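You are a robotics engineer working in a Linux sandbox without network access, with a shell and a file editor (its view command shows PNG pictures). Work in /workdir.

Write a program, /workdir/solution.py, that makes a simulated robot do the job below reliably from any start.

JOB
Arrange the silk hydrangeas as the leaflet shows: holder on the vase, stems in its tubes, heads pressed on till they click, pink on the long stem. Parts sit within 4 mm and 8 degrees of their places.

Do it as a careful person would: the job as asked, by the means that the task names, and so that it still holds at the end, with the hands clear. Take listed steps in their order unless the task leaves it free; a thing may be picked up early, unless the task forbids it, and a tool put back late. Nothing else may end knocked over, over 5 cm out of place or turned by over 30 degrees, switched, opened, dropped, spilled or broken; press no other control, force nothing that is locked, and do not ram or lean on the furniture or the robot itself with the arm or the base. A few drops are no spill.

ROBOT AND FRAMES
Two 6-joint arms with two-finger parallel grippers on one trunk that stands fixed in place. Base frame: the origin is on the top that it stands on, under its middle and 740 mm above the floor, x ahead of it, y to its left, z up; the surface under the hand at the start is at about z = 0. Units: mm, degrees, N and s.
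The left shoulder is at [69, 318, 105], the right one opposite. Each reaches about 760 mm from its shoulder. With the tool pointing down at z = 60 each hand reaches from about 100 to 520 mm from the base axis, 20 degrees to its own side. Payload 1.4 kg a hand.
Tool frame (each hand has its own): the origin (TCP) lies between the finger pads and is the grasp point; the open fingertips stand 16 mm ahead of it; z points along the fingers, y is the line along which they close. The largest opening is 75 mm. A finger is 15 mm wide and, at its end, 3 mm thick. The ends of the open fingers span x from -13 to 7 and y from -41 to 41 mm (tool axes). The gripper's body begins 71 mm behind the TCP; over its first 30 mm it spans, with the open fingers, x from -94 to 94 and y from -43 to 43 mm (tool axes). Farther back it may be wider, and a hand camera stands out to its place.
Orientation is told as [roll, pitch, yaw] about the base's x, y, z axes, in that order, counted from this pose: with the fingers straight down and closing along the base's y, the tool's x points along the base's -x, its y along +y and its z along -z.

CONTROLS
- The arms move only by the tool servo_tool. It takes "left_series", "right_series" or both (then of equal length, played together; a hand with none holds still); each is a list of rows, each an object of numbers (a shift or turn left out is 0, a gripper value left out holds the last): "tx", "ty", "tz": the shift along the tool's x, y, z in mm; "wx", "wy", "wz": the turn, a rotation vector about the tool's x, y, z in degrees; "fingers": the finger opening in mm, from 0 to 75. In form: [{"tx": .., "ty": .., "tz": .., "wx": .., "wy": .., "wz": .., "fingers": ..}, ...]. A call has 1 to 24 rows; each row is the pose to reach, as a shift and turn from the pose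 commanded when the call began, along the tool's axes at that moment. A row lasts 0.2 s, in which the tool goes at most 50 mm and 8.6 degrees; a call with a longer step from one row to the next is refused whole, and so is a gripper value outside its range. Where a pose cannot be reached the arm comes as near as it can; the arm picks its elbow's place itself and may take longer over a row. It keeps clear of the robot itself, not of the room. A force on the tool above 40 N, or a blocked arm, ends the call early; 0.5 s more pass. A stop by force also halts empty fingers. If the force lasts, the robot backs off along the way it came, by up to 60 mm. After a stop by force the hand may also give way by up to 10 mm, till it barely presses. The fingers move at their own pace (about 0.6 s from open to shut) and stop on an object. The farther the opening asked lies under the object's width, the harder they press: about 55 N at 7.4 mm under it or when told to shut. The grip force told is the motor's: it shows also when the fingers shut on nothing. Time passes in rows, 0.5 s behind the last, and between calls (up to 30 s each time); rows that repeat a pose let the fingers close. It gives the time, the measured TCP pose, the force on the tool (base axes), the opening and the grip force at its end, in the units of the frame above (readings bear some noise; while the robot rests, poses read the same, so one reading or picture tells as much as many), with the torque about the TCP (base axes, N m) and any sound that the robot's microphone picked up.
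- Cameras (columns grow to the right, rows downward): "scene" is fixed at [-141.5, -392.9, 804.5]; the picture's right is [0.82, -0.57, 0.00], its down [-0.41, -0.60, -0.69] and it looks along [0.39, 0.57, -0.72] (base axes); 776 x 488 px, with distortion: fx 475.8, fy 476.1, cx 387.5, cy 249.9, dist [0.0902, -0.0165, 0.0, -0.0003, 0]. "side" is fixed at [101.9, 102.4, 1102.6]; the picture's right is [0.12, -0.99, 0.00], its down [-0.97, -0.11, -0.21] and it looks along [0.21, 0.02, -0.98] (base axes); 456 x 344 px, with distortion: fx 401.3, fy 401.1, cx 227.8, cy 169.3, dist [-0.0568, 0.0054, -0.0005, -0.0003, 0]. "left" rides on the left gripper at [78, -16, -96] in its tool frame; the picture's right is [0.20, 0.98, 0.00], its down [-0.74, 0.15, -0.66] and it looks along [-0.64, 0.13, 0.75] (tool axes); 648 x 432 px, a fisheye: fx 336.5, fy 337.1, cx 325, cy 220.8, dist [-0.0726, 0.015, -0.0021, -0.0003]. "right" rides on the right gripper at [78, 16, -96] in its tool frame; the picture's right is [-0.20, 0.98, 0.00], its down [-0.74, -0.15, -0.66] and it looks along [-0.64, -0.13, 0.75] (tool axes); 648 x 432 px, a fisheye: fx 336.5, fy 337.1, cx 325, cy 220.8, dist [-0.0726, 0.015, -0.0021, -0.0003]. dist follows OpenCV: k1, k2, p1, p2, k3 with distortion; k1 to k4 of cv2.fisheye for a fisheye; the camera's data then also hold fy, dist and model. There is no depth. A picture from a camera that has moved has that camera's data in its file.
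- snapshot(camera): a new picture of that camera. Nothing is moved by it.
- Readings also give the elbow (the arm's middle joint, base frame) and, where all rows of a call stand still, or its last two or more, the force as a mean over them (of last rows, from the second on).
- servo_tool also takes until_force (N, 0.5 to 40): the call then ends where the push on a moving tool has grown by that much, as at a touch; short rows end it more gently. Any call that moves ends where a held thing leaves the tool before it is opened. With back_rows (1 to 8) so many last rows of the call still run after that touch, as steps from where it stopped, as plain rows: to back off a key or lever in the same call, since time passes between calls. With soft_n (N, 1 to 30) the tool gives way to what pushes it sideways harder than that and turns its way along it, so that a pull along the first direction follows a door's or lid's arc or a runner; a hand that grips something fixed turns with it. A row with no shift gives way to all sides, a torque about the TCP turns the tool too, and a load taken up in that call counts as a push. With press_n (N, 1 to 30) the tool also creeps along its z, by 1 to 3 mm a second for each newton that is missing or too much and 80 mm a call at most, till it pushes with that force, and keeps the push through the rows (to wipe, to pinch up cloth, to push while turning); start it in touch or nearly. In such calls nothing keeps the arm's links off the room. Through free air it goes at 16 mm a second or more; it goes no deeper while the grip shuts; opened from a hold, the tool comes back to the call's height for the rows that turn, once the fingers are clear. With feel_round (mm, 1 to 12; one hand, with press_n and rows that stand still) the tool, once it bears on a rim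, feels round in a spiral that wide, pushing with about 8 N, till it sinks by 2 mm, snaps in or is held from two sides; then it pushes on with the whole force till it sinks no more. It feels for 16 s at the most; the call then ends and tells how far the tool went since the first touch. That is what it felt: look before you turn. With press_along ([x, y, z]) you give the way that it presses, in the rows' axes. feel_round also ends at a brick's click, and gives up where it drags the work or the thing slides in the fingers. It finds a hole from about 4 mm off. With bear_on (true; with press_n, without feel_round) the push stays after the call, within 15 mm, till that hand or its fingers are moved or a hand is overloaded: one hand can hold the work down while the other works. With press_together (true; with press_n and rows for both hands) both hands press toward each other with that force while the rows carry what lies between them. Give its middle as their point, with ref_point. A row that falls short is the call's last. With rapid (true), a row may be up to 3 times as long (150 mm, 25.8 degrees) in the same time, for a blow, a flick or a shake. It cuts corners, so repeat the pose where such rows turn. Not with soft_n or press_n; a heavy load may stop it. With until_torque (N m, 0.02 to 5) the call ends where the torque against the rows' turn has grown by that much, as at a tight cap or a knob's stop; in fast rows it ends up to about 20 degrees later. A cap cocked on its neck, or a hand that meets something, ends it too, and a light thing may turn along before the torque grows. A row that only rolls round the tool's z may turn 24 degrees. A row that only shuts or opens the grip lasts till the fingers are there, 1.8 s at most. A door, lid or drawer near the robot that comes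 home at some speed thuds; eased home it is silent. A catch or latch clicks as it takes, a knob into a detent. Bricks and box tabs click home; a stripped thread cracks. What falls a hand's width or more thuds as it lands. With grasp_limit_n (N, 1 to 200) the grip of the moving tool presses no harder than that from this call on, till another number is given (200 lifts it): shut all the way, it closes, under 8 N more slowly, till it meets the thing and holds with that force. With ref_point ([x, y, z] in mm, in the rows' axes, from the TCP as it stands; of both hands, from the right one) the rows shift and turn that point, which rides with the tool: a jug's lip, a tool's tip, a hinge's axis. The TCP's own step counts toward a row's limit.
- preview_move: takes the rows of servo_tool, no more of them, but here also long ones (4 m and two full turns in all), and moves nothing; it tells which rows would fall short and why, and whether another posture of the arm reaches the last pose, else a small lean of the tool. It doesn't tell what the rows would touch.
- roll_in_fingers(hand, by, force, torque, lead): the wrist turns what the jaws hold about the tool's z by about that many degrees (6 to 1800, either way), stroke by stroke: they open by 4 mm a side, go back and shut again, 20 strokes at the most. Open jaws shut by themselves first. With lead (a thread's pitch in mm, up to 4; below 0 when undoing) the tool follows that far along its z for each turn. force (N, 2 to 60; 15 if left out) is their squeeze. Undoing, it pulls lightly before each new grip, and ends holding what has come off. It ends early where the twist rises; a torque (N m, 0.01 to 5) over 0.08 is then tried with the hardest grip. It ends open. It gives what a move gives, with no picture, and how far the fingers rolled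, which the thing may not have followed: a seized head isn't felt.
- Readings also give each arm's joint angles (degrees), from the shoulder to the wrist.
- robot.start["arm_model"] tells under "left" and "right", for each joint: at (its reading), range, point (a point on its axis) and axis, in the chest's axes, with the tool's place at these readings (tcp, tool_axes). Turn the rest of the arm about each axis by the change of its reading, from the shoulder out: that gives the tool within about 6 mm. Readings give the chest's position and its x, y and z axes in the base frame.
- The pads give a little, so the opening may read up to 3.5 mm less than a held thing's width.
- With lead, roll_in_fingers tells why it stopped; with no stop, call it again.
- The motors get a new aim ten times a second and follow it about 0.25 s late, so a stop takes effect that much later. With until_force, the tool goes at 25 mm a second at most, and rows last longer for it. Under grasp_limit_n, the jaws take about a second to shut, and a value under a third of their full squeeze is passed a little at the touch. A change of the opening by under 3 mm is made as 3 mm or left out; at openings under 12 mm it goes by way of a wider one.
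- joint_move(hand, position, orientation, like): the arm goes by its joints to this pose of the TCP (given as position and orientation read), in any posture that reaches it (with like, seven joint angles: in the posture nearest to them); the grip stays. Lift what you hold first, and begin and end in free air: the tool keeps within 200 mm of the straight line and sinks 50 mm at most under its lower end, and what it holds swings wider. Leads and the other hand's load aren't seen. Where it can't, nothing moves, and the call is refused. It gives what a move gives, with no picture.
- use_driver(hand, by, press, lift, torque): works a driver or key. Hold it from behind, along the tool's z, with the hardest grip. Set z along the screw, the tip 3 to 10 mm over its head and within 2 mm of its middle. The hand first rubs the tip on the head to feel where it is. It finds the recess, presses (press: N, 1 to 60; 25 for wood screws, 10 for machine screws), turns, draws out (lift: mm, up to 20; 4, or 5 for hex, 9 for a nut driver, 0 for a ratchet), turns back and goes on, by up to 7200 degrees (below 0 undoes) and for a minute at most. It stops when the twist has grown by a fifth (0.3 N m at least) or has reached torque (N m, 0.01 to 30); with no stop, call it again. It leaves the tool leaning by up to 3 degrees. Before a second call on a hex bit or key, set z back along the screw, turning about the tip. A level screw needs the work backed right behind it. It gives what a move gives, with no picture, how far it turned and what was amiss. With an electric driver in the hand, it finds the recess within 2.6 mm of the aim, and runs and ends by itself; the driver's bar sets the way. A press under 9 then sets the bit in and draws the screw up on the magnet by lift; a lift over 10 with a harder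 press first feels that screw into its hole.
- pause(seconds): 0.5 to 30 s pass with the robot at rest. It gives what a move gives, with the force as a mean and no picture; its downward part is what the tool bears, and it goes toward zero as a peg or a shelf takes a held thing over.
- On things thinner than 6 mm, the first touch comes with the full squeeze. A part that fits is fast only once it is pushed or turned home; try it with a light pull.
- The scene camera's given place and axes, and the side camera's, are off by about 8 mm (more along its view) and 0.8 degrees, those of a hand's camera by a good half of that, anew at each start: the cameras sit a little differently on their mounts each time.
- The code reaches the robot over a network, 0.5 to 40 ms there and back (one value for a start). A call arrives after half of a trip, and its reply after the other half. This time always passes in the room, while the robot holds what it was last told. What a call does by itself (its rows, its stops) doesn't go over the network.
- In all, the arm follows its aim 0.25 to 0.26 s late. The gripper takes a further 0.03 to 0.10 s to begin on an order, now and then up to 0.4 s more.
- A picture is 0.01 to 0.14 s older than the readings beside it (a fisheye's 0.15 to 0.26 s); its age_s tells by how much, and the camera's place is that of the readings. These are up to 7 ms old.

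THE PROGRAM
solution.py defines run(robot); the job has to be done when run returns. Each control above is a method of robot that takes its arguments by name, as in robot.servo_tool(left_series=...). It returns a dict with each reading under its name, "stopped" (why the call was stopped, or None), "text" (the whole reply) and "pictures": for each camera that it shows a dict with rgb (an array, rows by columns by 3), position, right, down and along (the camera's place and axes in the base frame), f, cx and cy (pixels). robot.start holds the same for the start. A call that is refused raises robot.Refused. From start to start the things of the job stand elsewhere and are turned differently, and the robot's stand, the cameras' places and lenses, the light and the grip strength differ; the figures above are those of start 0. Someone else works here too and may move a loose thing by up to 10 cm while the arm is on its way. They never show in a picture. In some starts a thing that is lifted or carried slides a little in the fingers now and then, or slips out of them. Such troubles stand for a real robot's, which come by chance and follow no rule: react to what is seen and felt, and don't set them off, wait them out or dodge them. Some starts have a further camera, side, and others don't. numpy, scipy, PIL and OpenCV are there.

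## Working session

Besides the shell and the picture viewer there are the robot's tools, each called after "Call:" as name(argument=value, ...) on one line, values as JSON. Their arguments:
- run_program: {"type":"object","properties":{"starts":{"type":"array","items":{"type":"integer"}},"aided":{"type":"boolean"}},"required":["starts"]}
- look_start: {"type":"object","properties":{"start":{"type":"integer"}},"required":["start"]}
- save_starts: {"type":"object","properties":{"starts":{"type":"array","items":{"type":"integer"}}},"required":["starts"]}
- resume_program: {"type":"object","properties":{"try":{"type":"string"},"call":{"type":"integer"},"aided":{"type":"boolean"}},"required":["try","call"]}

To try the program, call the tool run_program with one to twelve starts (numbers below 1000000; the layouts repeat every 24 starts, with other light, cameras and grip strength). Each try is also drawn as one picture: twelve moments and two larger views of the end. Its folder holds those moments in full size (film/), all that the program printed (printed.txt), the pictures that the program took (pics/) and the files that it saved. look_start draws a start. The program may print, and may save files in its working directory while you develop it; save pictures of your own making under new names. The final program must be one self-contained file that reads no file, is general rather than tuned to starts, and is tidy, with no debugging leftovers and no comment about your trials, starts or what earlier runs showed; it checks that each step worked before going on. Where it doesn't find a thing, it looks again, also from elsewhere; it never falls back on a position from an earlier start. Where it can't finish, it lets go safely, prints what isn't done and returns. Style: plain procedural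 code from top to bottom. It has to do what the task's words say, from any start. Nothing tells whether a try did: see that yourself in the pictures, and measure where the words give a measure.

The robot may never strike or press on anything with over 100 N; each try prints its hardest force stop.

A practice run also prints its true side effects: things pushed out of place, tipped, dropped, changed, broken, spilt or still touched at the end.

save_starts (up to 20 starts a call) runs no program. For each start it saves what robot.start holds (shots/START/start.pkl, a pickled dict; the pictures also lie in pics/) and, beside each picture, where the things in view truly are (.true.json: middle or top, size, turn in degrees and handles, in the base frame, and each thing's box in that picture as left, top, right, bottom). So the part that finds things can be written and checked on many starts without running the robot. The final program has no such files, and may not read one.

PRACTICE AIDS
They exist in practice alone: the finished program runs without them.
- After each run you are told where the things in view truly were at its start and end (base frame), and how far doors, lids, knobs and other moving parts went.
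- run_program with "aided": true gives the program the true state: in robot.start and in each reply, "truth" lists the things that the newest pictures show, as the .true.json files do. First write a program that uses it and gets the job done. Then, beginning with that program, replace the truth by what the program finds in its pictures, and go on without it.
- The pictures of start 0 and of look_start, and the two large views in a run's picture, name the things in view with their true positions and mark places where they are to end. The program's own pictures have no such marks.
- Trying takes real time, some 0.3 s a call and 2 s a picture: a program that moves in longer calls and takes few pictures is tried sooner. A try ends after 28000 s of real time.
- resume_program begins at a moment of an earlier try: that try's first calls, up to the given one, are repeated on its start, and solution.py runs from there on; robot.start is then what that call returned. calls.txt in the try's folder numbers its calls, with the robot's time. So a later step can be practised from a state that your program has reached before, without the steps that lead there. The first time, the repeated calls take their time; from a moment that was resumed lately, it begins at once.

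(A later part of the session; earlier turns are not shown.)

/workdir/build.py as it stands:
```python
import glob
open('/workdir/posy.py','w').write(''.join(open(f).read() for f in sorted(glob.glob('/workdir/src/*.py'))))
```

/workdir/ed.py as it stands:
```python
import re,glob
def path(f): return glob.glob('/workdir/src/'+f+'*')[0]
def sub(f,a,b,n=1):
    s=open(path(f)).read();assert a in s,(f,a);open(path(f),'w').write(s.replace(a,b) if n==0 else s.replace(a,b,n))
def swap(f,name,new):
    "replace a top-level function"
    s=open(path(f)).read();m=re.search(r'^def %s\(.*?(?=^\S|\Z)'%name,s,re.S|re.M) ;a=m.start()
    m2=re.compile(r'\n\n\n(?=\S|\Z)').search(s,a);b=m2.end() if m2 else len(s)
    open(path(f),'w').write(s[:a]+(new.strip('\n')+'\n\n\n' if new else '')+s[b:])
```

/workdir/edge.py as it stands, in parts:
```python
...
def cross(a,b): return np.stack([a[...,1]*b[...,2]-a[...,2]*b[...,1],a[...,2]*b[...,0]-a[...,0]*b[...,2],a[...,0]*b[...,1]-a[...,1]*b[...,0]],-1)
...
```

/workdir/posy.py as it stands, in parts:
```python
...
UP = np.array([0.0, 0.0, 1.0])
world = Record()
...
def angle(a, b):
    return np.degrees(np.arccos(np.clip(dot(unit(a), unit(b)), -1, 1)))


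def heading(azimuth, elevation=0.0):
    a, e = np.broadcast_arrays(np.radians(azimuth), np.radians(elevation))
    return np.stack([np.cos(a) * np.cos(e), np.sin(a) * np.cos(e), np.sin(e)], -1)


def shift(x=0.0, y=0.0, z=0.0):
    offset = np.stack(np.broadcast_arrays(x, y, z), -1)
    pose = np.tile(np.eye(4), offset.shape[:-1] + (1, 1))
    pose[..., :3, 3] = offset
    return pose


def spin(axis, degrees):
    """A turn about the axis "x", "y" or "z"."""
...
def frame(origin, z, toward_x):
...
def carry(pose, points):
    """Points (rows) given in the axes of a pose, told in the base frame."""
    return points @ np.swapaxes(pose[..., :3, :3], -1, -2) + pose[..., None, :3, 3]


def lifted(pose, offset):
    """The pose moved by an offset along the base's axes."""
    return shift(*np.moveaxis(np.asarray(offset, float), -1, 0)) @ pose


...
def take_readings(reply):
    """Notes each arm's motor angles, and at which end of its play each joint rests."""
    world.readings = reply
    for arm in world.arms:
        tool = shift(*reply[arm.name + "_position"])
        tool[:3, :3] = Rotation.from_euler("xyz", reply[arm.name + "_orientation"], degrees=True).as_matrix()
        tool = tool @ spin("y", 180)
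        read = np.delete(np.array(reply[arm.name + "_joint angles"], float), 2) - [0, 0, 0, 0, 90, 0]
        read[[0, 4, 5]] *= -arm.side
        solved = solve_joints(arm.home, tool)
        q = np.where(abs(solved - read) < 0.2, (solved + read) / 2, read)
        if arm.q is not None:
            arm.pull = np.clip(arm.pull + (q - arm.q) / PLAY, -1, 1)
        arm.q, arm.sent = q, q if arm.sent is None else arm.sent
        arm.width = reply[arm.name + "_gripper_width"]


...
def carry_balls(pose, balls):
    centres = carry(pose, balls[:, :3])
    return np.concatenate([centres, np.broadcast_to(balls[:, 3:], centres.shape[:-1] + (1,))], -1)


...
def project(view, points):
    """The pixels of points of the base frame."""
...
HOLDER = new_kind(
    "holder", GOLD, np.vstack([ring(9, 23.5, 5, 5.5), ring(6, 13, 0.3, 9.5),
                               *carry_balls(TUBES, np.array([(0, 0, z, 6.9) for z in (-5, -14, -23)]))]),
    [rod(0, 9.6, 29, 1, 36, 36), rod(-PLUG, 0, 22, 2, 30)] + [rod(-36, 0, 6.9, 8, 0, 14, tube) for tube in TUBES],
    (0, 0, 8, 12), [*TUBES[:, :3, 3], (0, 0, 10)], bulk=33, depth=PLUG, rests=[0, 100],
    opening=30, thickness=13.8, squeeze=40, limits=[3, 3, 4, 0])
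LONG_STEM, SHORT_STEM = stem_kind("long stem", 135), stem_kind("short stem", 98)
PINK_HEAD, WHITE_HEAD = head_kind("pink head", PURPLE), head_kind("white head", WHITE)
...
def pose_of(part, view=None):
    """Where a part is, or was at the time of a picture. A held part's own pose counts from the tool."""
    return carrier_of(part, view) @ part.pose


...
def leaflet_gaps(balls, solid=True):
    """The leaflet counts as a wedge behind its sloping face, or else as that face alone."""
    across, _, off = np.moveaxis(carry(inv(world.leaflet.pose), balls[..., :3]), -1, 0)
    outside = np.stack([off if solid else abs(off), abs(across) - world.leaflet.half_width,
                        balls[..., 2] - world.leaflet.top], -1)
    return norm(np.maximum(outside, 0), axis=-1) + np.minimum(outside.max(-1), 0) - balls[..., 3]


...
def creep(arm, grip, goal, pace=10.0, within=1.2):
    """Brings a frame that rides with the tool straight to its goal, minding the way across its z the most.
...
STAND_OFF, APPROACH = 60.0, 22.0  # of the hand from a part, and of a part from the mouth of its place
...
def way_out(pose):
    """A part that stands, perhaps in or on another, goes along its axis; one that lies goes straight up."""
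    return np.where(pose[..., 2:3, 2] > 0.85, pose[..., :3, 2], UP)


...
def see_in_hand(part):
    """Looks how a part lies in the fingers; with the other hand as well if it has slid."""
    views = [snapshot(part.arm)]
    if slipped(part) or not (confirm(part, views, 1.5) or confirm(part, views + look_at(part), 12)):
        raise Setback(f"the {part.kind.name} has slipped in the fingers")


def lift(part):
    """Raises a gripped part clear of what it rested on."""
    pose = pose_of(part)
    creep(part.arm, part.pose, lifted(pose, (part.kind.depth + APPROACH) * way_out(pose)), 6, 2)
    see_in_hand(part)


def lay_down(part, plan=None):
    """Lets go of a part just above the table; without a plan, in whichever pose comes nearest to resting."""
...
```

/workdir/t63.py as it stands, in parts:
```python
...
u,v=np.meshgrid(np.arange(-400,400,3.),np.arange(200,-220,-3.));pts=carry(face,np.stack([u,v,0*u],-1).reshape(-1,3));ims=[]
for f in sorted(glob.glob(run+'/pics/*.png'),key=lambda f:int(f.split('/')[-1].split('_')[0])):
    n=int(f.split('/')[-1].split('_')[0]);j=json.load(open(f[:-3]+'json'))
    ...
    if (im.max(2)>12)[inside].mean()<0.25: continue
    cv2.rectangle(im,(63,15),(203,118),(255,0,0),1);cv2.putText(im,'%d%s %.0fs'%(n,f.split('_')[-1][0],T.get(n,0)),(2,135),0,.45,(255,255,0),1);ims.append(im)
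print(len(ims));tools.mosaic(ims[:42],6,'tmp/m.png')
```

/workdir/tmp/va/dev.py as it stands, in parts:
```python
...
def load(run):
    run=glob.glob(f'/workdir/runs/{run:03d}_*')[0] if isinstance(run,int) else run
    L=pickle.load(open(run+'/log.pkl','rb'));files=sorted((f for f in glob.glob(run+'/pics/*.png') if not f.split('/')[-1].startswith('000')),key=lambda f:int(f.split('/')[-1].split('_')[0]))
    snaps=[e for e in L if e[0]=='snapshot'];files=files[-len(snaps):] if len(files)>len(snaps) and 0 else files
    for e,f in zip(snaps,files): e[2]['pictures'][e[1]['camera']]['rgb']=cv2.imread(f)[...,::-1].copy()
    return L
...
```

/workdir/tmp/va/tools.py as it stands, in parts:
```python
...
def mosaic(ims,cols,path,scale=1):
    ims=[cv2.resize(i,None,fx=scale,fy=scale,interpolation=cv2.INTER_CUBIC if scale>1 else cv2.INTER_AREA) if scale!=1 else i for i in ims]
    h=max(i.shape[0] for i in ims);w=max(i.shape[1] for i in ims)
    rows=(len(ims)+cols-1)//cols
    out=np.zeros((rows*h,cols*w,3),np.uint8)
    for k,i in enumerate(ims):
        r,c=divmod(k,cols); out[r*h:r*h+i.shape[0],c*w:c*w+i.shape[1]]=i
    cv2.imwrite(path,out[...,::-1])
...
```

```bash
cd /workdir && cat > tmp/e106.py <<'EOF'
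from ed import *
swap('80', 'lift', '''def lift(part):
    """Raises a gripped part clear of what it rested on, but not into the back of the leaflet."""
    pose = pose_of(part)
    poses = lifted(pose, np.outer(np.linspace(0.3, 1, 8), (part.kind.depth + APPROACH) * way_out(pose)))
    free = leaflet_gaps(carry_balls(poses[1:], part.kind.balls), False).min(1) > 8
    creep(part.arm, part.pose, poses[free.cumprod().sum()], 6, 2)
    see_in_hand(part)
''')
EOF
PYTHONPATH=/workdir python tmp/e106.py && python build.py && awk 'length>120' posy.py; cat > t66.py <<'EOF'
"what moved between the first and the last film frame"
import sys,glob,cv2,numpy as np
ims=[]
for n in sys.argv[1:]:
  for run in sorted(glob.glob('runs/%03d_*'%int(n))):
    F=sorted(glob.glob(run+'/film/*.png'));a,b=(cv2.imread(f) for f in (F[0],F[-1]))
    d=cv2.absdiff(cv2.GaussianBlur(a,(0,0),.8),cv2.GaussianBlur(b,(0,0),.8)).max(2)
    o=b.copy();o[d>18]=(0.4*o[d>18]+0.6*np.array([255,255,0])).astype(np.uint8);o=cv2.resize(o,(400,250),interpolation=cv2.INTER_AREA)
    cv2.putText(o,run.split('start')[1],(5,20),0,.7,(255,255,255),2);ims.append(o)
while len(ims)%4: ims.append(0*ims[0])
cv2.imwrite('tmp/m.png',np.vstack([np.hstack(ims[i:i+4]) for i in range(0,len(ims),4)]))
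EOF
python t66.py 30 31 32
```

```text
(no output)
```

View /workdir/tmp/m.png

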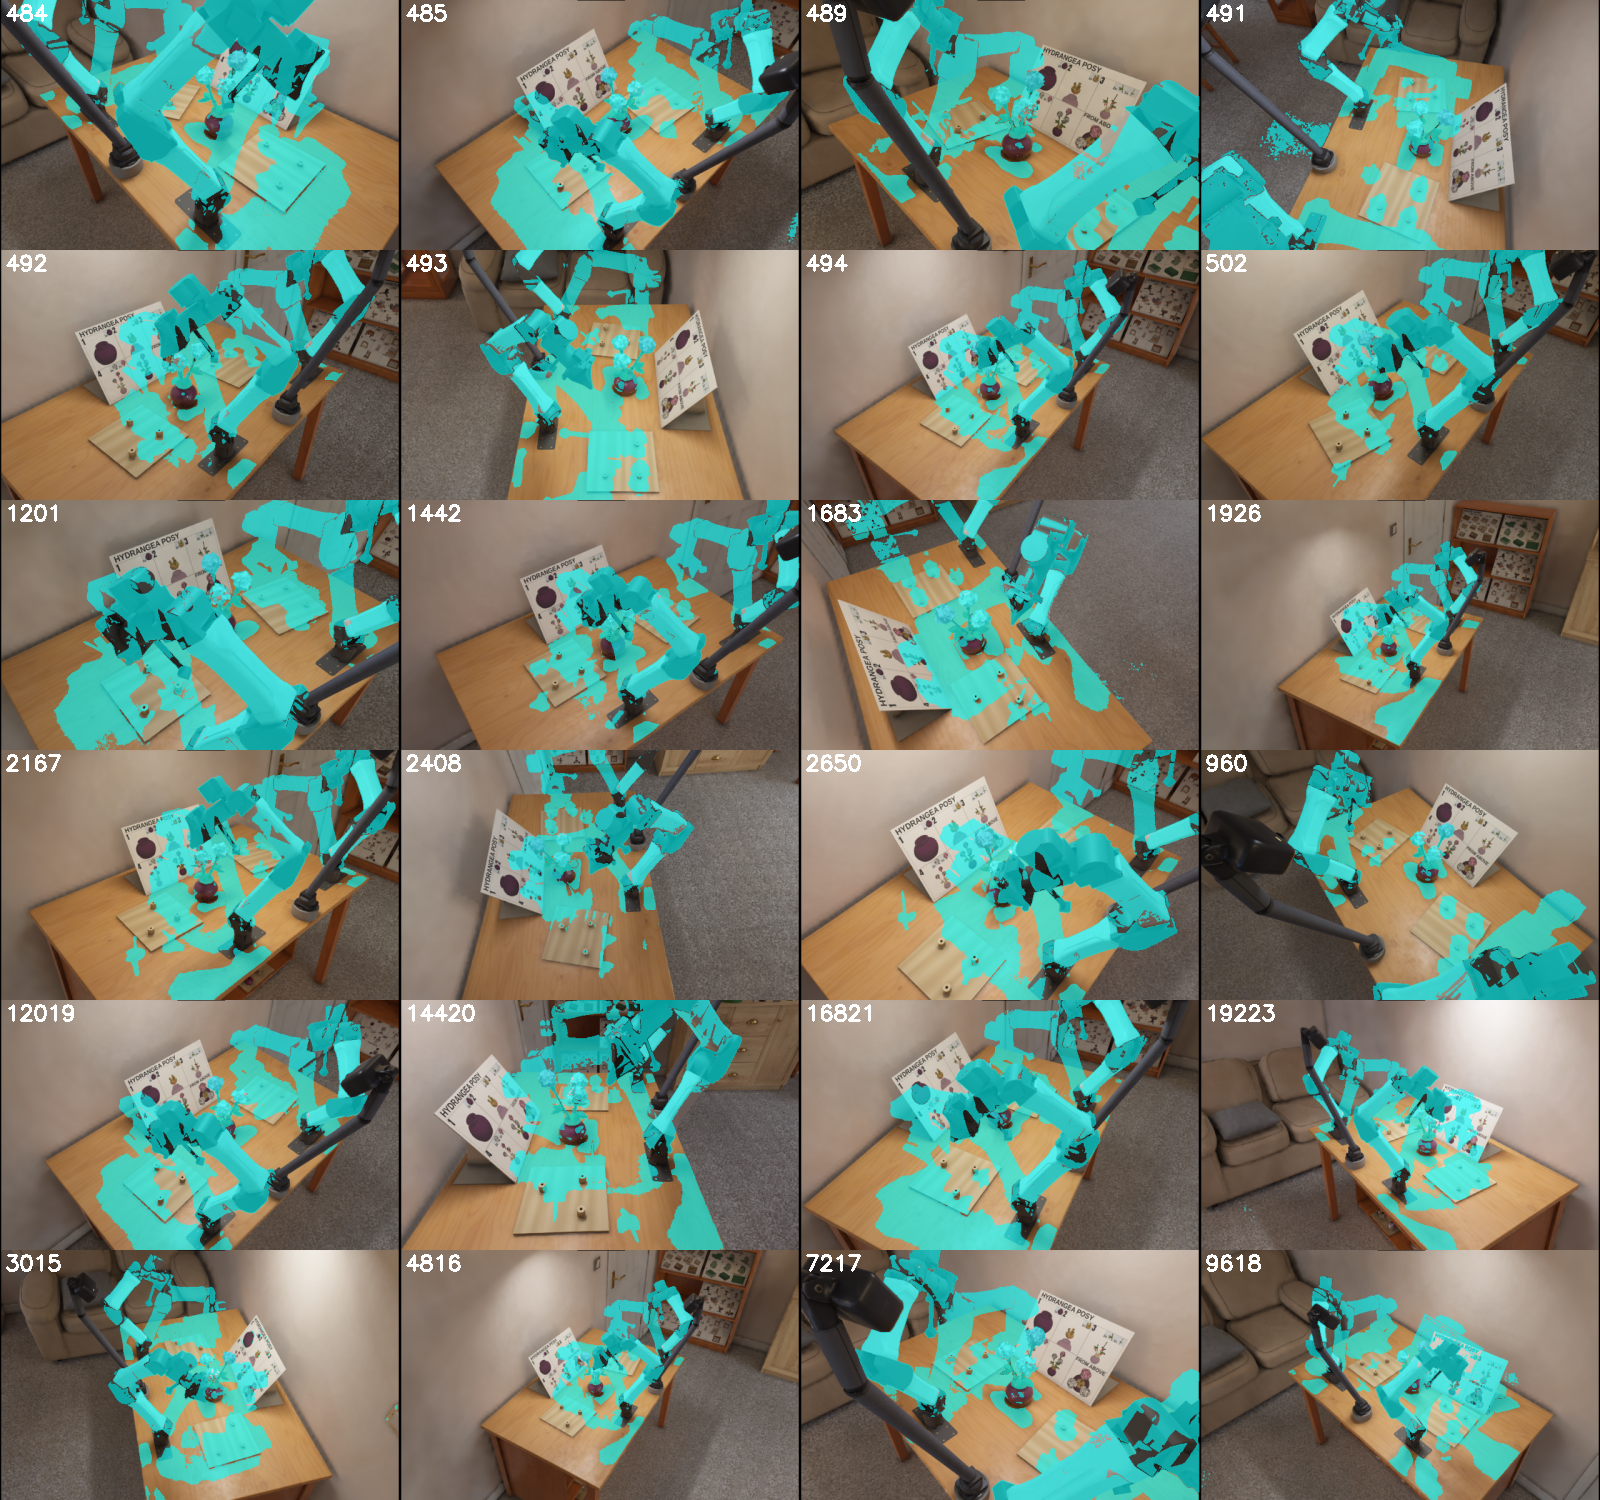

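```bash
cd /workdir && cp posy.py solution.py && cp posy.py tmp/v3.py && python - <<'EOF'
import numpy as np,posy as P
from posy import *
world.leaflet=Record(pose=frame([530,0,133],heading(180,31),[0,-1,0]),half_width=213,top=272)
for kind,pose in ((LONG_STEM,shift(470,280,0)@spin('z',-46)@spin('y',50)),(LONG_STEM,shift(300,280,0)@spin('z',-46)@spin('y',50)),(HOLDER,shift(300,0,10)),(PINK_HEAD,shift(400,0,20))):
    poses=lifted(pose,np.outer(np.linspace(0.3,1,8),(kind.depth+APPROACH)*way_out(pose)))
    free=leaflet_gaps(carry_balls(poses[1:],kind.balls),False).min(1)>8
    print(kind.name,free,(poses[free.cumprod().sum()]-pose)[:3,3])
EOF
```

```text
long stem [ True  True  True  True False False False] [ 0.   0.  36.4]
long stem [ True  True  True  True  True  True  True] [ 0.  0. 52.]
holder [ True  True  True  True  True  True  True] [ 0.   0.  31.5]
pink head [ True  True  True  True  True  True  True] [ 0.   0.  32.5]
```

Call:
run_program(starts=[738,5058,731,742,732,725,729,723])

```text
start 738: the program ran to its end; ended at 2239 s after 1427 calls; force stops 0; side effects: none; picture: runs/034_start738/film.png
truly, at the start (base frame, mm): posy vase middle [327.0, -50.0, 40.0], turned -171.0 degrees; stem holder middle [149.0, -411.0, 32.0], turned -97.0 degrees; long flower stem middle [519.0, 162.0, 31.0], turned -43.0 degrees; short flower stem middle [282.0, 221.0, 29.0], turned -100.0 degrees; short flower stem middle [123.0, 150.0, 19.0], turned 109.0 degrees; hydrangea head middle [234.0, -406.0, 56.0], turned -85.0 degrees; hydrangea head middle [344.0, -272.0, 56.0], turned -85.0 degrees; hydrangea head middle [353.0, -397.0, 56.0], turned -85.0 degrees; parts board middle [295.0, 215.0, 17.0], turned -90.0 degrees; parts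 board middle [288.0, -337.0, 15.0], turned -85.0 degrees; leaflet middle [547.0, -76.0, 133.0], turned -93.0 degrees
truly, at the end (base frame, mm): posy vase middle [360.0, -118.0, 40.0], turned -173.0 degrees; stem holder middle [359.0, -118.0, 97.0], turned 153.0 degrees; long flower stem middle [414.0, -118.0, 151.0], turned -1.0 degrees; short flower stem middle [338.0, -161.0, 133.0], turned -113.0 degrees; short flower stem middle [334.0, -77.0, 133.0], turned 122.0 degrees; hydrangea head middle [428.0, -116.0, 244.0], turned 29.0 degrees; hydrangea head middle [330.0, -71.0, 210.0], turned -117.0 degrees; hydrangea head middle [335.0, -168.0, 210.0], turned -41.0 degrees; parts board middle [288.0, -337.0, 15.0], turned -85.0 degrees; parts board middle [295.0, 215.0, 17.0], turned -90.0 degrees
The posy is finished.

start 5058: the program ran to its end; ended at 1917 s after 1226 calls; force stops 0; side effects: none; picture: runs/034_start5058/film.png
truly, at the start (base frame, mm): posy vase middle [327.0, -50.0, 40.0], turned -171.0 degrees; stem holder middle [149.0, -411.0, 32.0], turned -97.0 degrees; long flower stem middle [519.0, 162.0, 31.0], turned -43.0 degrees; short flower stem middle [282.0, 221.0, 29.0], turned -100.0 degrees; short flower stem middle [123.0, 150.0, 19.0], turned 109.0 degrees; hydrangea head middle [234.0, -406.0, 56.0], turned -85.0 degrees; hydrangea head middle [344.0, -272.0, 56.0], turned -85.0 degrees; hydrangea head middle [353.0, -397.0, 56.0], turned -85.0 degrees; parts board middle [295.0, 215.0, 17.0], turned -90.0 degrees; parts board middle [288.0, -337.0, 15.0], turned -85.0 degrees; leaflet middle [547.0, -76.0, 133.0], turned -93.0 degrees
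truly, at the end (base frame, mm): posy vase middle [327.0, -50.0, 40.0], turned -171.0 degrees; stem holder middle [327.0, -50.0, 97.0], turned 33.0 degrees; long flower stem middle [382.0, -46.0, 151.0], turned 7.0 degrees; short flower stem middle [302.0, -8.0, 133.0], turned 121.0 degrees; short flower stem middle [306.0, -93.0, 133.0], turned -112.0 degrees; hydrangea head middle [395.0, -45.0, 244.0], turned 66.0 degrees; hydrangea head middle [303.0, -100.0, 210.0], turned -23.0 degrees; hydrangea head middle [297.0, -3.0, 210.0], turned 21.0 degrees; parts board middle [288.0, -337.0, 15.0], turned -85.0 degrees; parts board middle [295.0, 215.0, 17.0], turned -90.0 degrees
Trying again: the holder is not where it should be.
The posy is finished.

start 731: the program ran to its end; ended at 2030 s after 1328 calls; force stops 0; side effects: none; picture: runs/034_start731/film.png
truly, at the start (base frame, mm): posy vase middle [390.0, 172.0, 40.0], turned 63.0 degrees; stem holder middle [209.0, -6.0, 31.0], turned -153.0 degrees; long flower stem middle [354.0, 567.0, 38.0], turned -165.0 degrees; short flower stem middle [239.0, 536.0, 33.0], turned -37.0 degrees; short flower stem middle [298.0, 306.0, 21.0], turned -43.0 degrees; hydrangea head middle [281.0, -130.0, 56.0], turned -99.0 degrees; hydrangea head middle [419.0, -25.0, 56.0], turned -99.0 degrees; hydrangea head middle [400.0, -149.0, 56.0], turned -99.0 degrees; parts board middle [331.0, 491.0, 17.0], turned -81.0 degrees; leaflet middle [622.0, 171.0, 133.0], turned -87.0 degrees; parts board middle [350.0, -75.0, 15.0], turned -99.0 degrees
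truly, at the end (base frame, mm): posy vase middle [390.0, 172.0, 40.0], turned 63.0 degrees; stem holder middle [390.0, 173.0, 97.0], turned -93.0 degrees; long flower stem middle [444.0, 167.0, 151.0], turned -7.0 degrees; short flower stem middle [369.0, 216.0, 133.0], turned 117.0 degrees; short flower stem middle [363.0, 133.0, 133.0], turned -122.0 degrees; hydrangea head middle [458.0, 168.0, 244.0], turned -26.0 degrees; hydrangea head middle [364.0, 222.0, 210.0], turned -93.0 degrees; hydrangea head middle [360.0, 126.0, 210.0], turned -70.0 degrees; parts board middle [331.0, 491.0, 17.0], turned -81.0 degrees
truly, parts that move: hall door lever turns from 0 (shut) to 40 (open) degrees: -0 at the start, -0 to -0 on the way, -0 at the end
Trying again: the long stem lies badly in the fingers.
The posy is finished.

start 742: the program ran to its end; ended at 2213 s after 1421 calls; force stops 0; side effects: none; picture: runs/034_start742/film.png
truly, at the start (base frame, mm): posy vase middle [380.0, 207.0, 40.0], turned 2.0 degrees; stem holder middle [264.0, -87.0, 35.0], turned 171.0 degrees; long flower stem middle [428.0, 253.0, 14.0], turned 111.0 degrees; short flower stem middle [238.0, 598.0, 20.0], turned 92.0 degrees; short flower stem middle [213.0, 409.0, 26.0], turned -100.0 degrees; hydrangea head middle [283.0, -225.0, 56.0], turned -88.0 degrees; hydrangea head middle [399.0, -96.0, 56.0], turned -88.0 degrees; hydrangea head middle [403.0, -221.0, 56.0], turned -88.0 degrees; parts board middle [341.0, -158.0, 15.0], turned -88.0 degrees; parts board middle [334.0, 447.0, 17.0], turned -109.0 degrees; leaflet middle [628.0, 161.0, 133.0], turned -88.0 degrees
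truly, at the end (base frame, mm): posy vase middle [380.0, 207.0, 40.0], turned 2.0 degrees; stem holder middle [380.0, 207.0, 97.0], turned -88.0 degrees; long flower stem middle [435.0, 210.0, 151.0], turned 6.0 degrees; short flower stem middle [355.0, 248.0, 133.0], turned 123.0 degrees; short flower stem middle [357.0, 165.0, 133.0], turned -116.0 degrees; hydrangea head middle [449.0, 211.0, 244.0], turned -44.0 degrees; hydrangea head middle [351.0, 254.0, 210.0], turned -93.0 degrees; hydrangea head middle [355.0, 158.0, 210.0], turned 29.0 degrees; parts board middle [334.0, 447.0, 17.0], turned -109.0 degrees; parts board middle [341.0, -158.0, 15.0], turned -88.0 degrees
truly, parts that move: hall door lever turns from 0 (shut) to 40 (open) degrees: -0 at the start, -0 to -0 on the way, -0 at the end
The posy is finished.

start 732: the program ran to its end; ended at 1798 s after 1143 calls; force stops 0; side effects: none; picture: runs/034_start732/film.png
truly, at the start (base frame, mm): posy vase middle [351.0, 186.0, 40.0], turned -24.0 degrees; stem holder middle [189.0, -191.0, 27.0], turned -8.0 degrees; long flower stem middle [360.0, 353.0, 38.0], turned -151.0 degrees; short flower stem middle [245.0, 471.0, 27.0], turned 167.0 degrees; short flower stem middle [170.0, 374.0, 20.0], turned 156.0 degrees; hydrangea head middle [302.0, -204.0, 56.0], turned -87.0 degrees; hydrangea head middle [416.0, -74.0, 56.0], turned -87.0 degrees; hydrangea head middle [422.0, -199.0, 56.0], turned -87.0 degrees; parts board middle [323.0, 442.0, 17.0], turned -89.0 degrees; parts board middle [359.0, -136.0, 15.0], turned -87.0 degrees; leaflet middle [632.0, 192.0, 133.0], turned -91.0 degrees
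truly, at the end (base frame, mm): posy vase middle [351.0, 186.0, 40.0], turned -24.0 degrees; stem holder middle [352.0, 186.0, 97.0], turned 32.0 degrees; long flower stem middle [406.0, 189.0, 151.0], turned 6.0 degrees; short flower stem middle [328.0, 144.0, 134.0], turned -120.0 degrees; short flower stem middle [325.0, 226.0, 133.0], turned 127.0 degrees; hydrangea head middle [420.0, 190.0, 244.0], turned -20.0 degrees; hydrangea head middle [326.0, 137.0, 210.0], turned -46.0 degrees; hydrangea head middle [321.0, 232.0, 210.0], turned -79.0 degrees; parts board middle [323.0, 442.0, 17.0], turned -89.0 degrees; parts board middle [359.0, -136.0, 15.0], turned -87.0 degrees
truly, parts that move: hall door lever turns from 0 (shut) to 40 (open) degrees: -0 at the start, -0 to -0 on the way, -0 at the end
The posy is finished.

start 725: the program ran to its end; ended at 1725 s after 1124 calls; force stops 0; side effects: none; picture: runs/034_start725/film.png
truly, at the start (base frame, mm): posy vase middle [372.0, -55.0, 40.0], turned -162.0 degrees; stem holder middle [205.0, -181.0, 32.0], turned -44.0 degrees; long flower stem middle [545.0, 321.0, 31.0], turned 8.0 degrees; short flower stem middle [160.0, 348.0, 19.0], turned 153.0 degrees; short flower stem middle [221.0, 183.0, 20.0], turned -142.0 degrees; hydrangea head middle [272.0, -329.0, 56.0], turned -94.0 degrees; hydrangea head middle [402.0, -214.0, 56.0], turned -94.0 degrees; hydrangea head middle [392.0, -339.0, 56.0], turned -94.0 degrees; parts board middle [364.0, 250.0, 17.0], turned -94.0 degrees; parts board middle [337.0, -269.0, 15.0], turned -94.0 degrees; leaflet middle [621.0, 2.0, 133.0], turned -88.0 degrees
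truly, at the end (base frame, mm): posy vase middle [372.0, -55.0, 40.0], turned -162.0 degrees; stem holder middle [372.0, -54.0, 97.0], turned 30.0 degrees; long flower stem middle [427.0, -54.0, 151.0], turned 4.0 degrees; short flower stem middle [349.0, -12.0, 134.0], turned 118.0 degrees; short flower stem middle [349.0, -97.0, 133.0], turned -116.0 degrees; hydrangea head middle [440.0, -54.0, 245.0], turned -72.0 degrees; hydrangea head middle [345.0, -103.0, 210.0], turned -37.0 degrees; hydrangea head middle [343.0, -8.0, 210.0], turned -101.0 degrees; parts board middle [337.0, -269.0, 15.0], turned -94.0 degrees; parts board middle [364.0, 250.0, 17.0], turned -94.0 degrees
Trying again: the short stem has slipped in the fingers.
The posy is finished.

start 729: the program ran to its end; ended at 2086 s after 1346 calls; force stops 0; side effects: none; picture: runs/034_start729/film.png
truly, at the start (base frame, mm): posy vase middle [370.0, 207.0, 40.0], turned -108.0 degrees; stem holder middle [235.0, -39.0, 35.0], turned 158.0 degrees; long flower stem middle [417.0, 617.0, 21.0], turned 86.0 degrees; short flower stem middle [235.0, 622.0, 20.0], turned 101.0 degrees; short flower stem middle [223.0, 379.0, 24.0], turned 62.0 degrees; hydrangea head middle [261.0, -153.0, 56.0], turned -97.0 degrees; hydrangea head middle [395.0, -43.0, 56.0], turned -97.0 degrees; hydrangea head middle [380.0, -167.0, 56.0], turned -97.0 degrees; parts board middle [343.0, 466.0, 17.0], turned -102.0 degrees; parts board middle [329.0, -95.0, 15.0], turned -97.0 degrees; leaflet middle [615.0, 163.0, 133.0], turned -90.0 degrees
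truly, at the end (base frame, mm): posy vase middle [370.0, 206.0, 40.0], turned -108.0 degrees; stem holder middle [370.0, 207.0, 97.0], turned -88.0 degrees; long flower stem middle [425.0, 210.0, 151.0], turned 6.0 degrees; short flower stem middle [346.0, 249.0, 133.0], turned 119.0 degrees; short flower stem middle [347.0, 165.0, 133.0], turned -117.0 degrees; hydrangea head middle [438.0, 211.0, 244.0], turned -56.0 degrees; hydrangea head middle [341.0, 254.0, 210.0], turned -115.0 degrees; hydrangea head middle [345.0, 158.0, 210.0], turned -59.0 degrees; parts board middle [343.0, 466.0, 17.0], turned -102.0 degrees
truly, parts that move: hall door lever turns from 0 (shut) to 40 (open) degrees: -0 at the start, -0 to -0 on the way, -0 at the end
The posy is finished.

start 723: the program ran to its end; ended at 3280 s after 1944 calls; force stops 0; side effects: none; picture: runs/034_start723/film.png
truly, at the start (base frame, mm): posy vase middle [303.0, 194.0, 40.0], turned 111.0 degrees; stem holder middle [205.0, -175.0, 31.0], turned -127.0 degrees; long flower stem middle [278.0, 510.0, 38.0], turned -152.0 degrees; short flower stem middle [177.0, 307.0, 19.0], turned -110.0 degrees; short flower stem middle [213.0, 552.0, 20.0], turned 79.0 degrees; hydrangea head middle [296.0, -242.0, 56.0], turned -86.0 degrees; hydrangea head middle [406.0, -109.0, 56.0], turned -86.0 degrees; hydrangea head middle [416.0, -233.0, 56.0], turned -86.0 degrees; parts board middle [351.0, -173.0, 15.0], turned -86.0 degrees; parts board middle [319.0, 425.0, 17.0], turned -86.0 degrees; leaflet middle [582.0, 192.0, 133.0], turned -88.0 degrees
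truly, at the end (base frame, mm): posy vase middle [303.0, 194.0, 40.0], turned 111.0 degrees; stem holder middle [302.0, 195.0, 97.0], turned -90.0 degrees; long flower stem middle [357.0, 194.0, 151.0], turned 2.0 degrees; short flower stem middle [278.0, 153.0, 133.0], turned -117.0 degrees; short flower stem middle [278.0, 236.0, 133.0], turned 124.0 degrees; hydrangea head middle [370.0, 194.0, 245.0], turned -51.0 degrees; hydrangea head middle [274.0, 242.0, 210.0], turned -24.0 degrees; hydrangea head middle [275.0, 146.0, 210.0], turned 46.0 degrees; parts board middle [323.0, 430.0, 17.0], turned -86.0 degrees; parts board middle [351.0, -173.0, 15.0], turned -86.0 degrees
truly, parts that move: hall door lever turns from 0 (shut) to 40 (open) degrees: -0 at the start, -0 to -0 on the way, -0 at the end
Trying again: the fingers missed the short stem.
Trying again: the fingers missed the short stem.
Trying again: the fingers missed the short stem.
Trying again: the fingers missed the short stem.
Trying again: the fingers missed the short stem.
Trying again: the fingers missed the short stem.
Trying again: the left arm has no free way.
The posy is finished.
```

```bash
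cd /workdir && python t66.py 34 && cp tmp/m.png tmp/m34.png && cat > t67.py <<'EOF'
"hand pictures rectified onto a level plane round a spot"
import sys,glob,json,cv2,numpy as np,tools
from posy import *
run=sys.argv[1];c=np.array([float(x) for x in sys.argv[2].split(',')]);lo,hi=int(sys.argv[3]),int(sys.argv[4]);half=float(sys.argv[5]);far=float(sys.argv[6]);ims=[]
for f in sorted(glob.glob(run+'/pics/*.png'),key=lambda f:int(f.split('/')[-1].split('_')[0])):
    n=int(f.split('/')[-1].split('_')[0]);j=json.load(open(f[:-3]+'json'))
    if not lo<=n<=hi or j.get('model')!='fisheye': continue
    cam=np.eye(4);cam[:3]=np.c_[j['right'],j['down'],j['along'],j['position']]
    if norm(c-cam[:3,3])>far or angle(c-cam[:3,3],cam[:3,2])>42: continue
    V=Record(camera=cam,lens=np.r_[j['dist'][3::-1],1],focal=np.array([j['f'],j['fy']]),centre=np.array([j['cx'],j['cy']]))
    F=frame(c,c-cam[:3,3],np.cross(c-cam[:3,3],UP));u,v=np.meshgrid(np.linspace(-half,half,220),np.linspace(-half,half,220))
    px=project(V,carry(F,np.stack([u,v,0*u],-1).reshape(-1,3))).reshape(220,220,2).astype(np.float32);im=cv2.remap(tools.rd(f),px,None,cv2.INTER_LINEAR)
    cv2.drawMarker(im,(110,110),(255,0,0),0,10);cv2.putText(im,'%d%s %.0f'%(n,f.split('_')[-1][0],norm(c-cam[:3,3])),(2,215),0,.5,(255,255,0),1);ims.append(im)
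print(len(ims));tools.mosaic(ims[:35],7,'tmp/m.png')
EOF
python t67.py runs/034_start738 327,-50,50 1 400 150 520
```

```text
35
```

View /workdir/tmp/m.png

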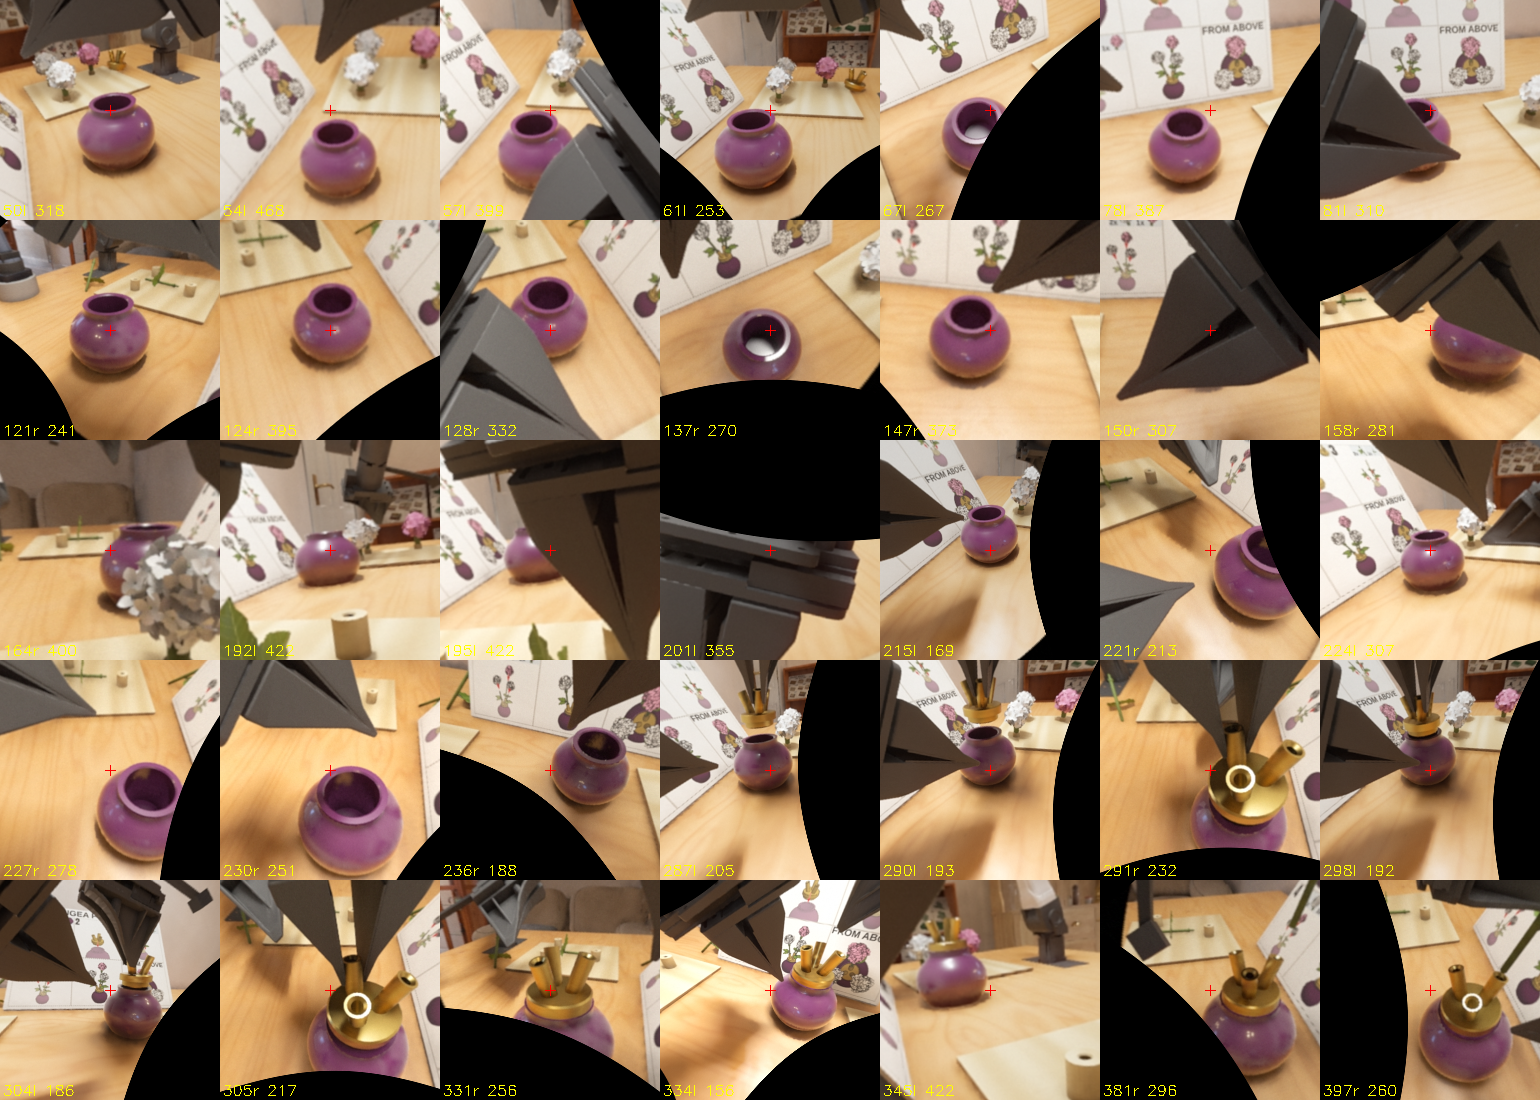

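View /workdir/tmp/m34.png

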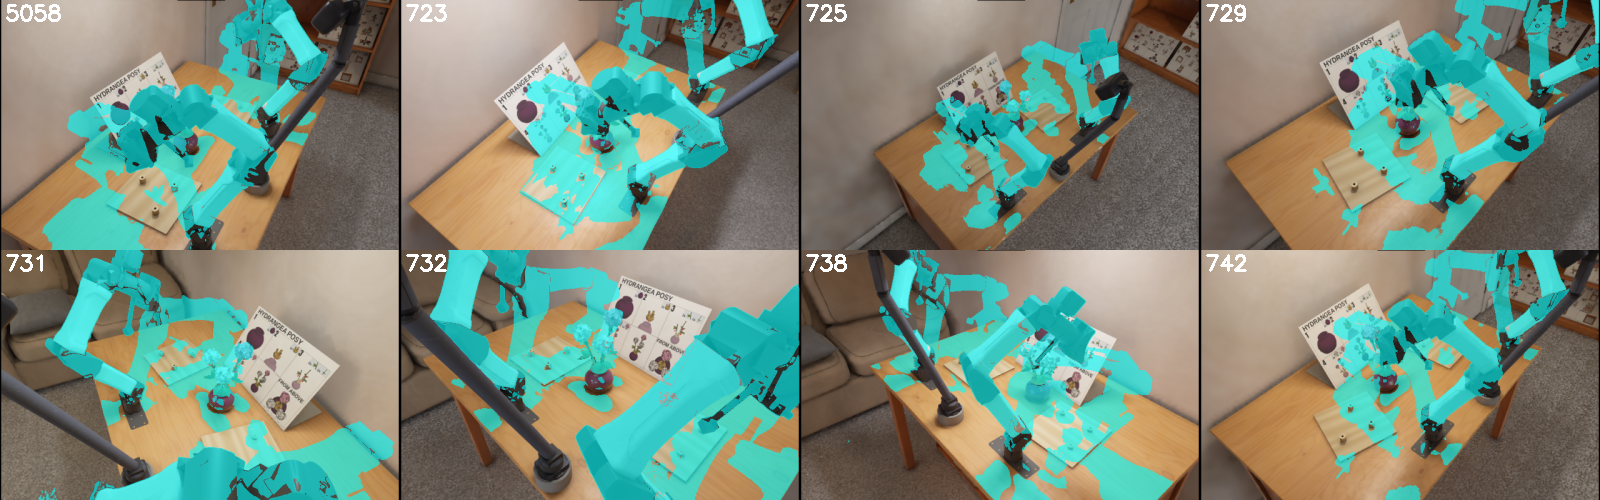

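```bash
cd /workdir && cmp solution.py posy.py && cmp solution.py tmp/v3.py && wc -l solution.py && ls runs | tail -12 && cat runs/034_start723/printed.txt | head -80
```

```text
1905 solution.py
032_start4816
032_start7217
032_start9618
033_start9618
034_start5058
034_start723
034_start725
034_start729
034_start731
034_start732
034_start738
034_start742
Trying again: the fingers missed the short stem.
Trying again: the fingers missed the short stem.
Trying again: the fingers missed the short stem.
Trying again: the fingers missed the short stem.
Trying again: the fingers missed the short stem.
Trying again: the fingers missed the short stem.
Trying again: the left arm has no free way.
The posy is finished.
```

```bash
cd /workdir && wc -l src/*.py && cat src/80_handle.py
```

```text
   26 src/00_head.py
   74 src/10_geom.py
  188 src/20_arm.py
   46 src/25_body.py
   75 src/30_cam.py
  103 src/40_cal.py
  135 src/45_parts.py
  381 src/46_find.py
  207 src/50_path.py
   31 src/60_survey.py
  149 src/65_look.py
  181 src/70_plan.py
  164 src/80_handle.py
  145 src/90_run.py
 1905 total
# ---------------------------------------------------------------- taking a part and leaving it

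def draw_back(arm, opening):
    """Opens the fingers and takes them straight away from what lay between them."""
    part = arm.held
    if part is not None:
        part.pose, part.arm, arm.held = pose_of(part), None, None
    hold(arm, 2, fingers=opening)
    arm.droop = np.zeros(6)
    creep(arm, np.eye(4), tool_of(arm) @ shift(z=-STAND_OFF), 15, 3)


def shut_on(part, arm, tool):
    """Shuts the fingers at a pose; a little higher if they catch on the edge of a board."""
    kind = part.kind
    for rise in (0, 2, 4):
        if norm(creep(arm, np.eye(4), lifted(tool, rise * UP))[:3]) > 3.5:
            break
        hold(arm, 3, fingers=0, grasp_limit_n=kind.squeeze)
        if arm.width < 0.45 * kind.thickness:
            break
        if arm.width < 1.2 * kind.thickness + 2:
            return
        hold(arm, 2, fingers=kind.opening)
    raise Setback(f"the fingers missed the {kind.name}")


def take(part, plan):
    """Shuts the fingers on a part, after looking once more that it is still there."""
    arm, kind = plan.arm, part.kind
    part.tried.append(plan)
    park(other(arm))
    travel(arm, joints_for(arm, part.pose @ inv(plan.grip) @ shift(z=-STAND_OFF)))
    hold(arm, 2, fingers=kind.opening)
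    view = snapshot(arm)
    if coverage(part, evidence(part, [view])) < 0.4 or not confirm(part, part.views + [view], 1):
        raise Setback(f"the {kind.name} has moved")
    try:
        shut_on(part, arm, part.pose @ inv(plan.grip))
    except Setback:
        draw_back(arm, kind.opening)
        raise
    if upright(part):  # a head's peg stays behind
        world.sockets = np.vstack([world.sockets, (*part.pose[:2, 3], 22, 8)])
    part.pose, part.arm, arm.held, part.offers = inv(tool_of(arm)) @ part.pose, arm, part, 0


def slipped(part):
    return part.arm.width < 0.3 * part.kind.thickness


def see_in_hand(part):
    """Looks how a part lies in the fingers; with the other hand as well if it has slid."""
    views = [snapshot(part.arm)]
    if slipped(part) or not (confirm(part, views, 1.5) or confirm(part, views + look_at(part), 12)):
        raise Setback(f"the {part.kind.name} has slipped in the fingers")


def lift(part):
    """Raises a gripped part clear of what it rested on, but not into the back of the leaflet."""
    pose = pose_of(part)
    poses = lifted(pose, np.outer(np.linspace(0.3, 1, 8), (part.kind.depth + APPROACH) * way_out(pose)))
    free = leaflet_gaps(carry_balls(poses[1:], part.kind.balls), False).min(1) > 8
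    creep(part.arm, part.pose, poses[free.cumprod().sum()], 6, 2)
    see_in_hand(part)


def lay_down(part, plan=None):
    """Lets go of a part just above the table; without a plan, in whichever pose comes nearest to resting."""
    arm = part.arm
    plan = plan or choose(part, None, *resting_places(part, part.kind.rests, 20000, 50), 1.0)
    if plan is None:
        raise Setback(f"there is no spot to lay the {part.kind.name} down")
    park(other(arm))
    travel(arm, joints_for(arm, stations(part.pose, plan.goal, part.kind.depth + APPROACH)[2]))
    creep(arm, part.pose, plan.goal)
    draw_back(arm, part.kind.opening)
    part.tried = []


# ---------------------------------------------------------------- putting a part in its place

def sight(part, watching=False):
    """Measures a part together with its support, from two sides. A hand may be watching already."""
    entry = part.support.pose @ part.seat @ shift(z=part.kind.depth)
    points = carry(entry, np.outer([-20, 0, 15, 40], UP))
    views = [snapshot(other(part.arm))] if watching else []
    while len(views) < 2:
        views.append(look(free_arms(), points, entry[:3, 2], views))
    if part.arm is not None:
        views.append(snapshot(part.arm))
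    for each in (part, part.support):
        if not any(confirm(each, views, reach) and each.fit > 0.35 for reach in (1.5 if watching else 4, 12)):
            raise Setback(f"the {each.kind.name} is not where it should be")
    measure([part, part.support], views, 1.5)


def misfit(part):
    """How far a part is off its place: sideways, lengthways, in tilt and, for a stem, in turn."""
    pose = inv(part.support.pose @ part.seat) @ pose_of(part)
    turn = turn_of(pose) if is_stem(part.kind) else 0
    return np.array([norm(pose[:2, 3]), abs(pose[2, 3]), angle(pose[:3, 2], UP), abs(turn)])


def line_up(part, turn):
    """Brings a held part just over the mouth of its place. Returns the pose that it is to go on to."""
    arm, kind, watching = part.arm, part.kind, False
    for attempt in range(6):
        sight(part, watching)
        goal = part.support.pose @ part.seat @ turn
        if choose(part, None, goal[None], np.zeros(1), 0.5) is None:
            raise Setback(f"the {kind.name} lies badly in the fingers")
        watching = make_room(arm, joints_for(arm, stations(part.pose, goal, kind.depth + APPROACH)))
        off = to_step(inv(goal @ shift(z=kind.depth + 5)) @ pose_of(part))
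        left = creep(arm, part.pose, goal @ shift(z=kind.depth + 5), 10, 0.8)
        if norm(off[:2]) < 2 and abs(off[2]) < 4 and norm(off[3:5]) < 3 + attempt and norm(left[:2]) < 1.5:
            return goal
    raise Setback(f"the {kind.name} does not line up")


def press_on(head):
    """Pushes toward the middle of the vase's foot, so that the vase cannot tip."""
    sight(head)
    if np.any(misfit(head)[:2] > [3.5, 8.5]):
        raise Setback(f"the {head.kind.name} has missed the pin")
    foot = world.parts[0].pose[:3, 3] - VASE_HEIGHT * UP
    press(head.arm, head.pose[:3, 3], unit(foot - pose_of(head)[:3, 3]))
    if not head.clicked:
        raise Setback(f"the {head.kind.name} did not click")


def put_in(part, plan):
    """A head is pressed on. The others are let go just short of their place, and settle into it."""
    arm, kind = part.arm, part.kind
    q = joints_for(arm, stations(part.pose, plan.goal, kind.depth + APPROACH))
    park(other(arm))
    travel(arm, q[2])
    make_room(arm, q)
    above = tool_of(arm)
    try:
        goal = line_up(part, inv(part.support.pose @ part.seat) @ plan.goal)
        left = creep(arm, part.pose, goal @ shift(z=8 if is_stem(kind) else 4), 3, 0.9)
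        if left[2] > 0.4 * kind.depth:
            raise Setback(f"the {kind.name} does not go in")
        if is_head(kind):
            press_on(part)
    except Setback:
        if not part.clicked:
            creep(arm, part.pose, pose_of(part) @ shift(z=(inv(pose_of(part)) @ above @ part.pose)[2, 3]), 6, 2)
            raise
    draw_back(arm, kind.opening)
    part.tried = []


def twist(stem):
    """Turns a gripped stem in its tube until its leaves point outward."""
    try:
        see_in_hand(stem)
        pose = pose_of(stem)
        creep(stem.arm, stem.pose, pose @ spin("z", -turn_of(inv(stem.support.pose @ stem.seat) @ pose)), 5, 0.7)
    finally:
        draw_back(stem.arm, stem.kind.opening)
```

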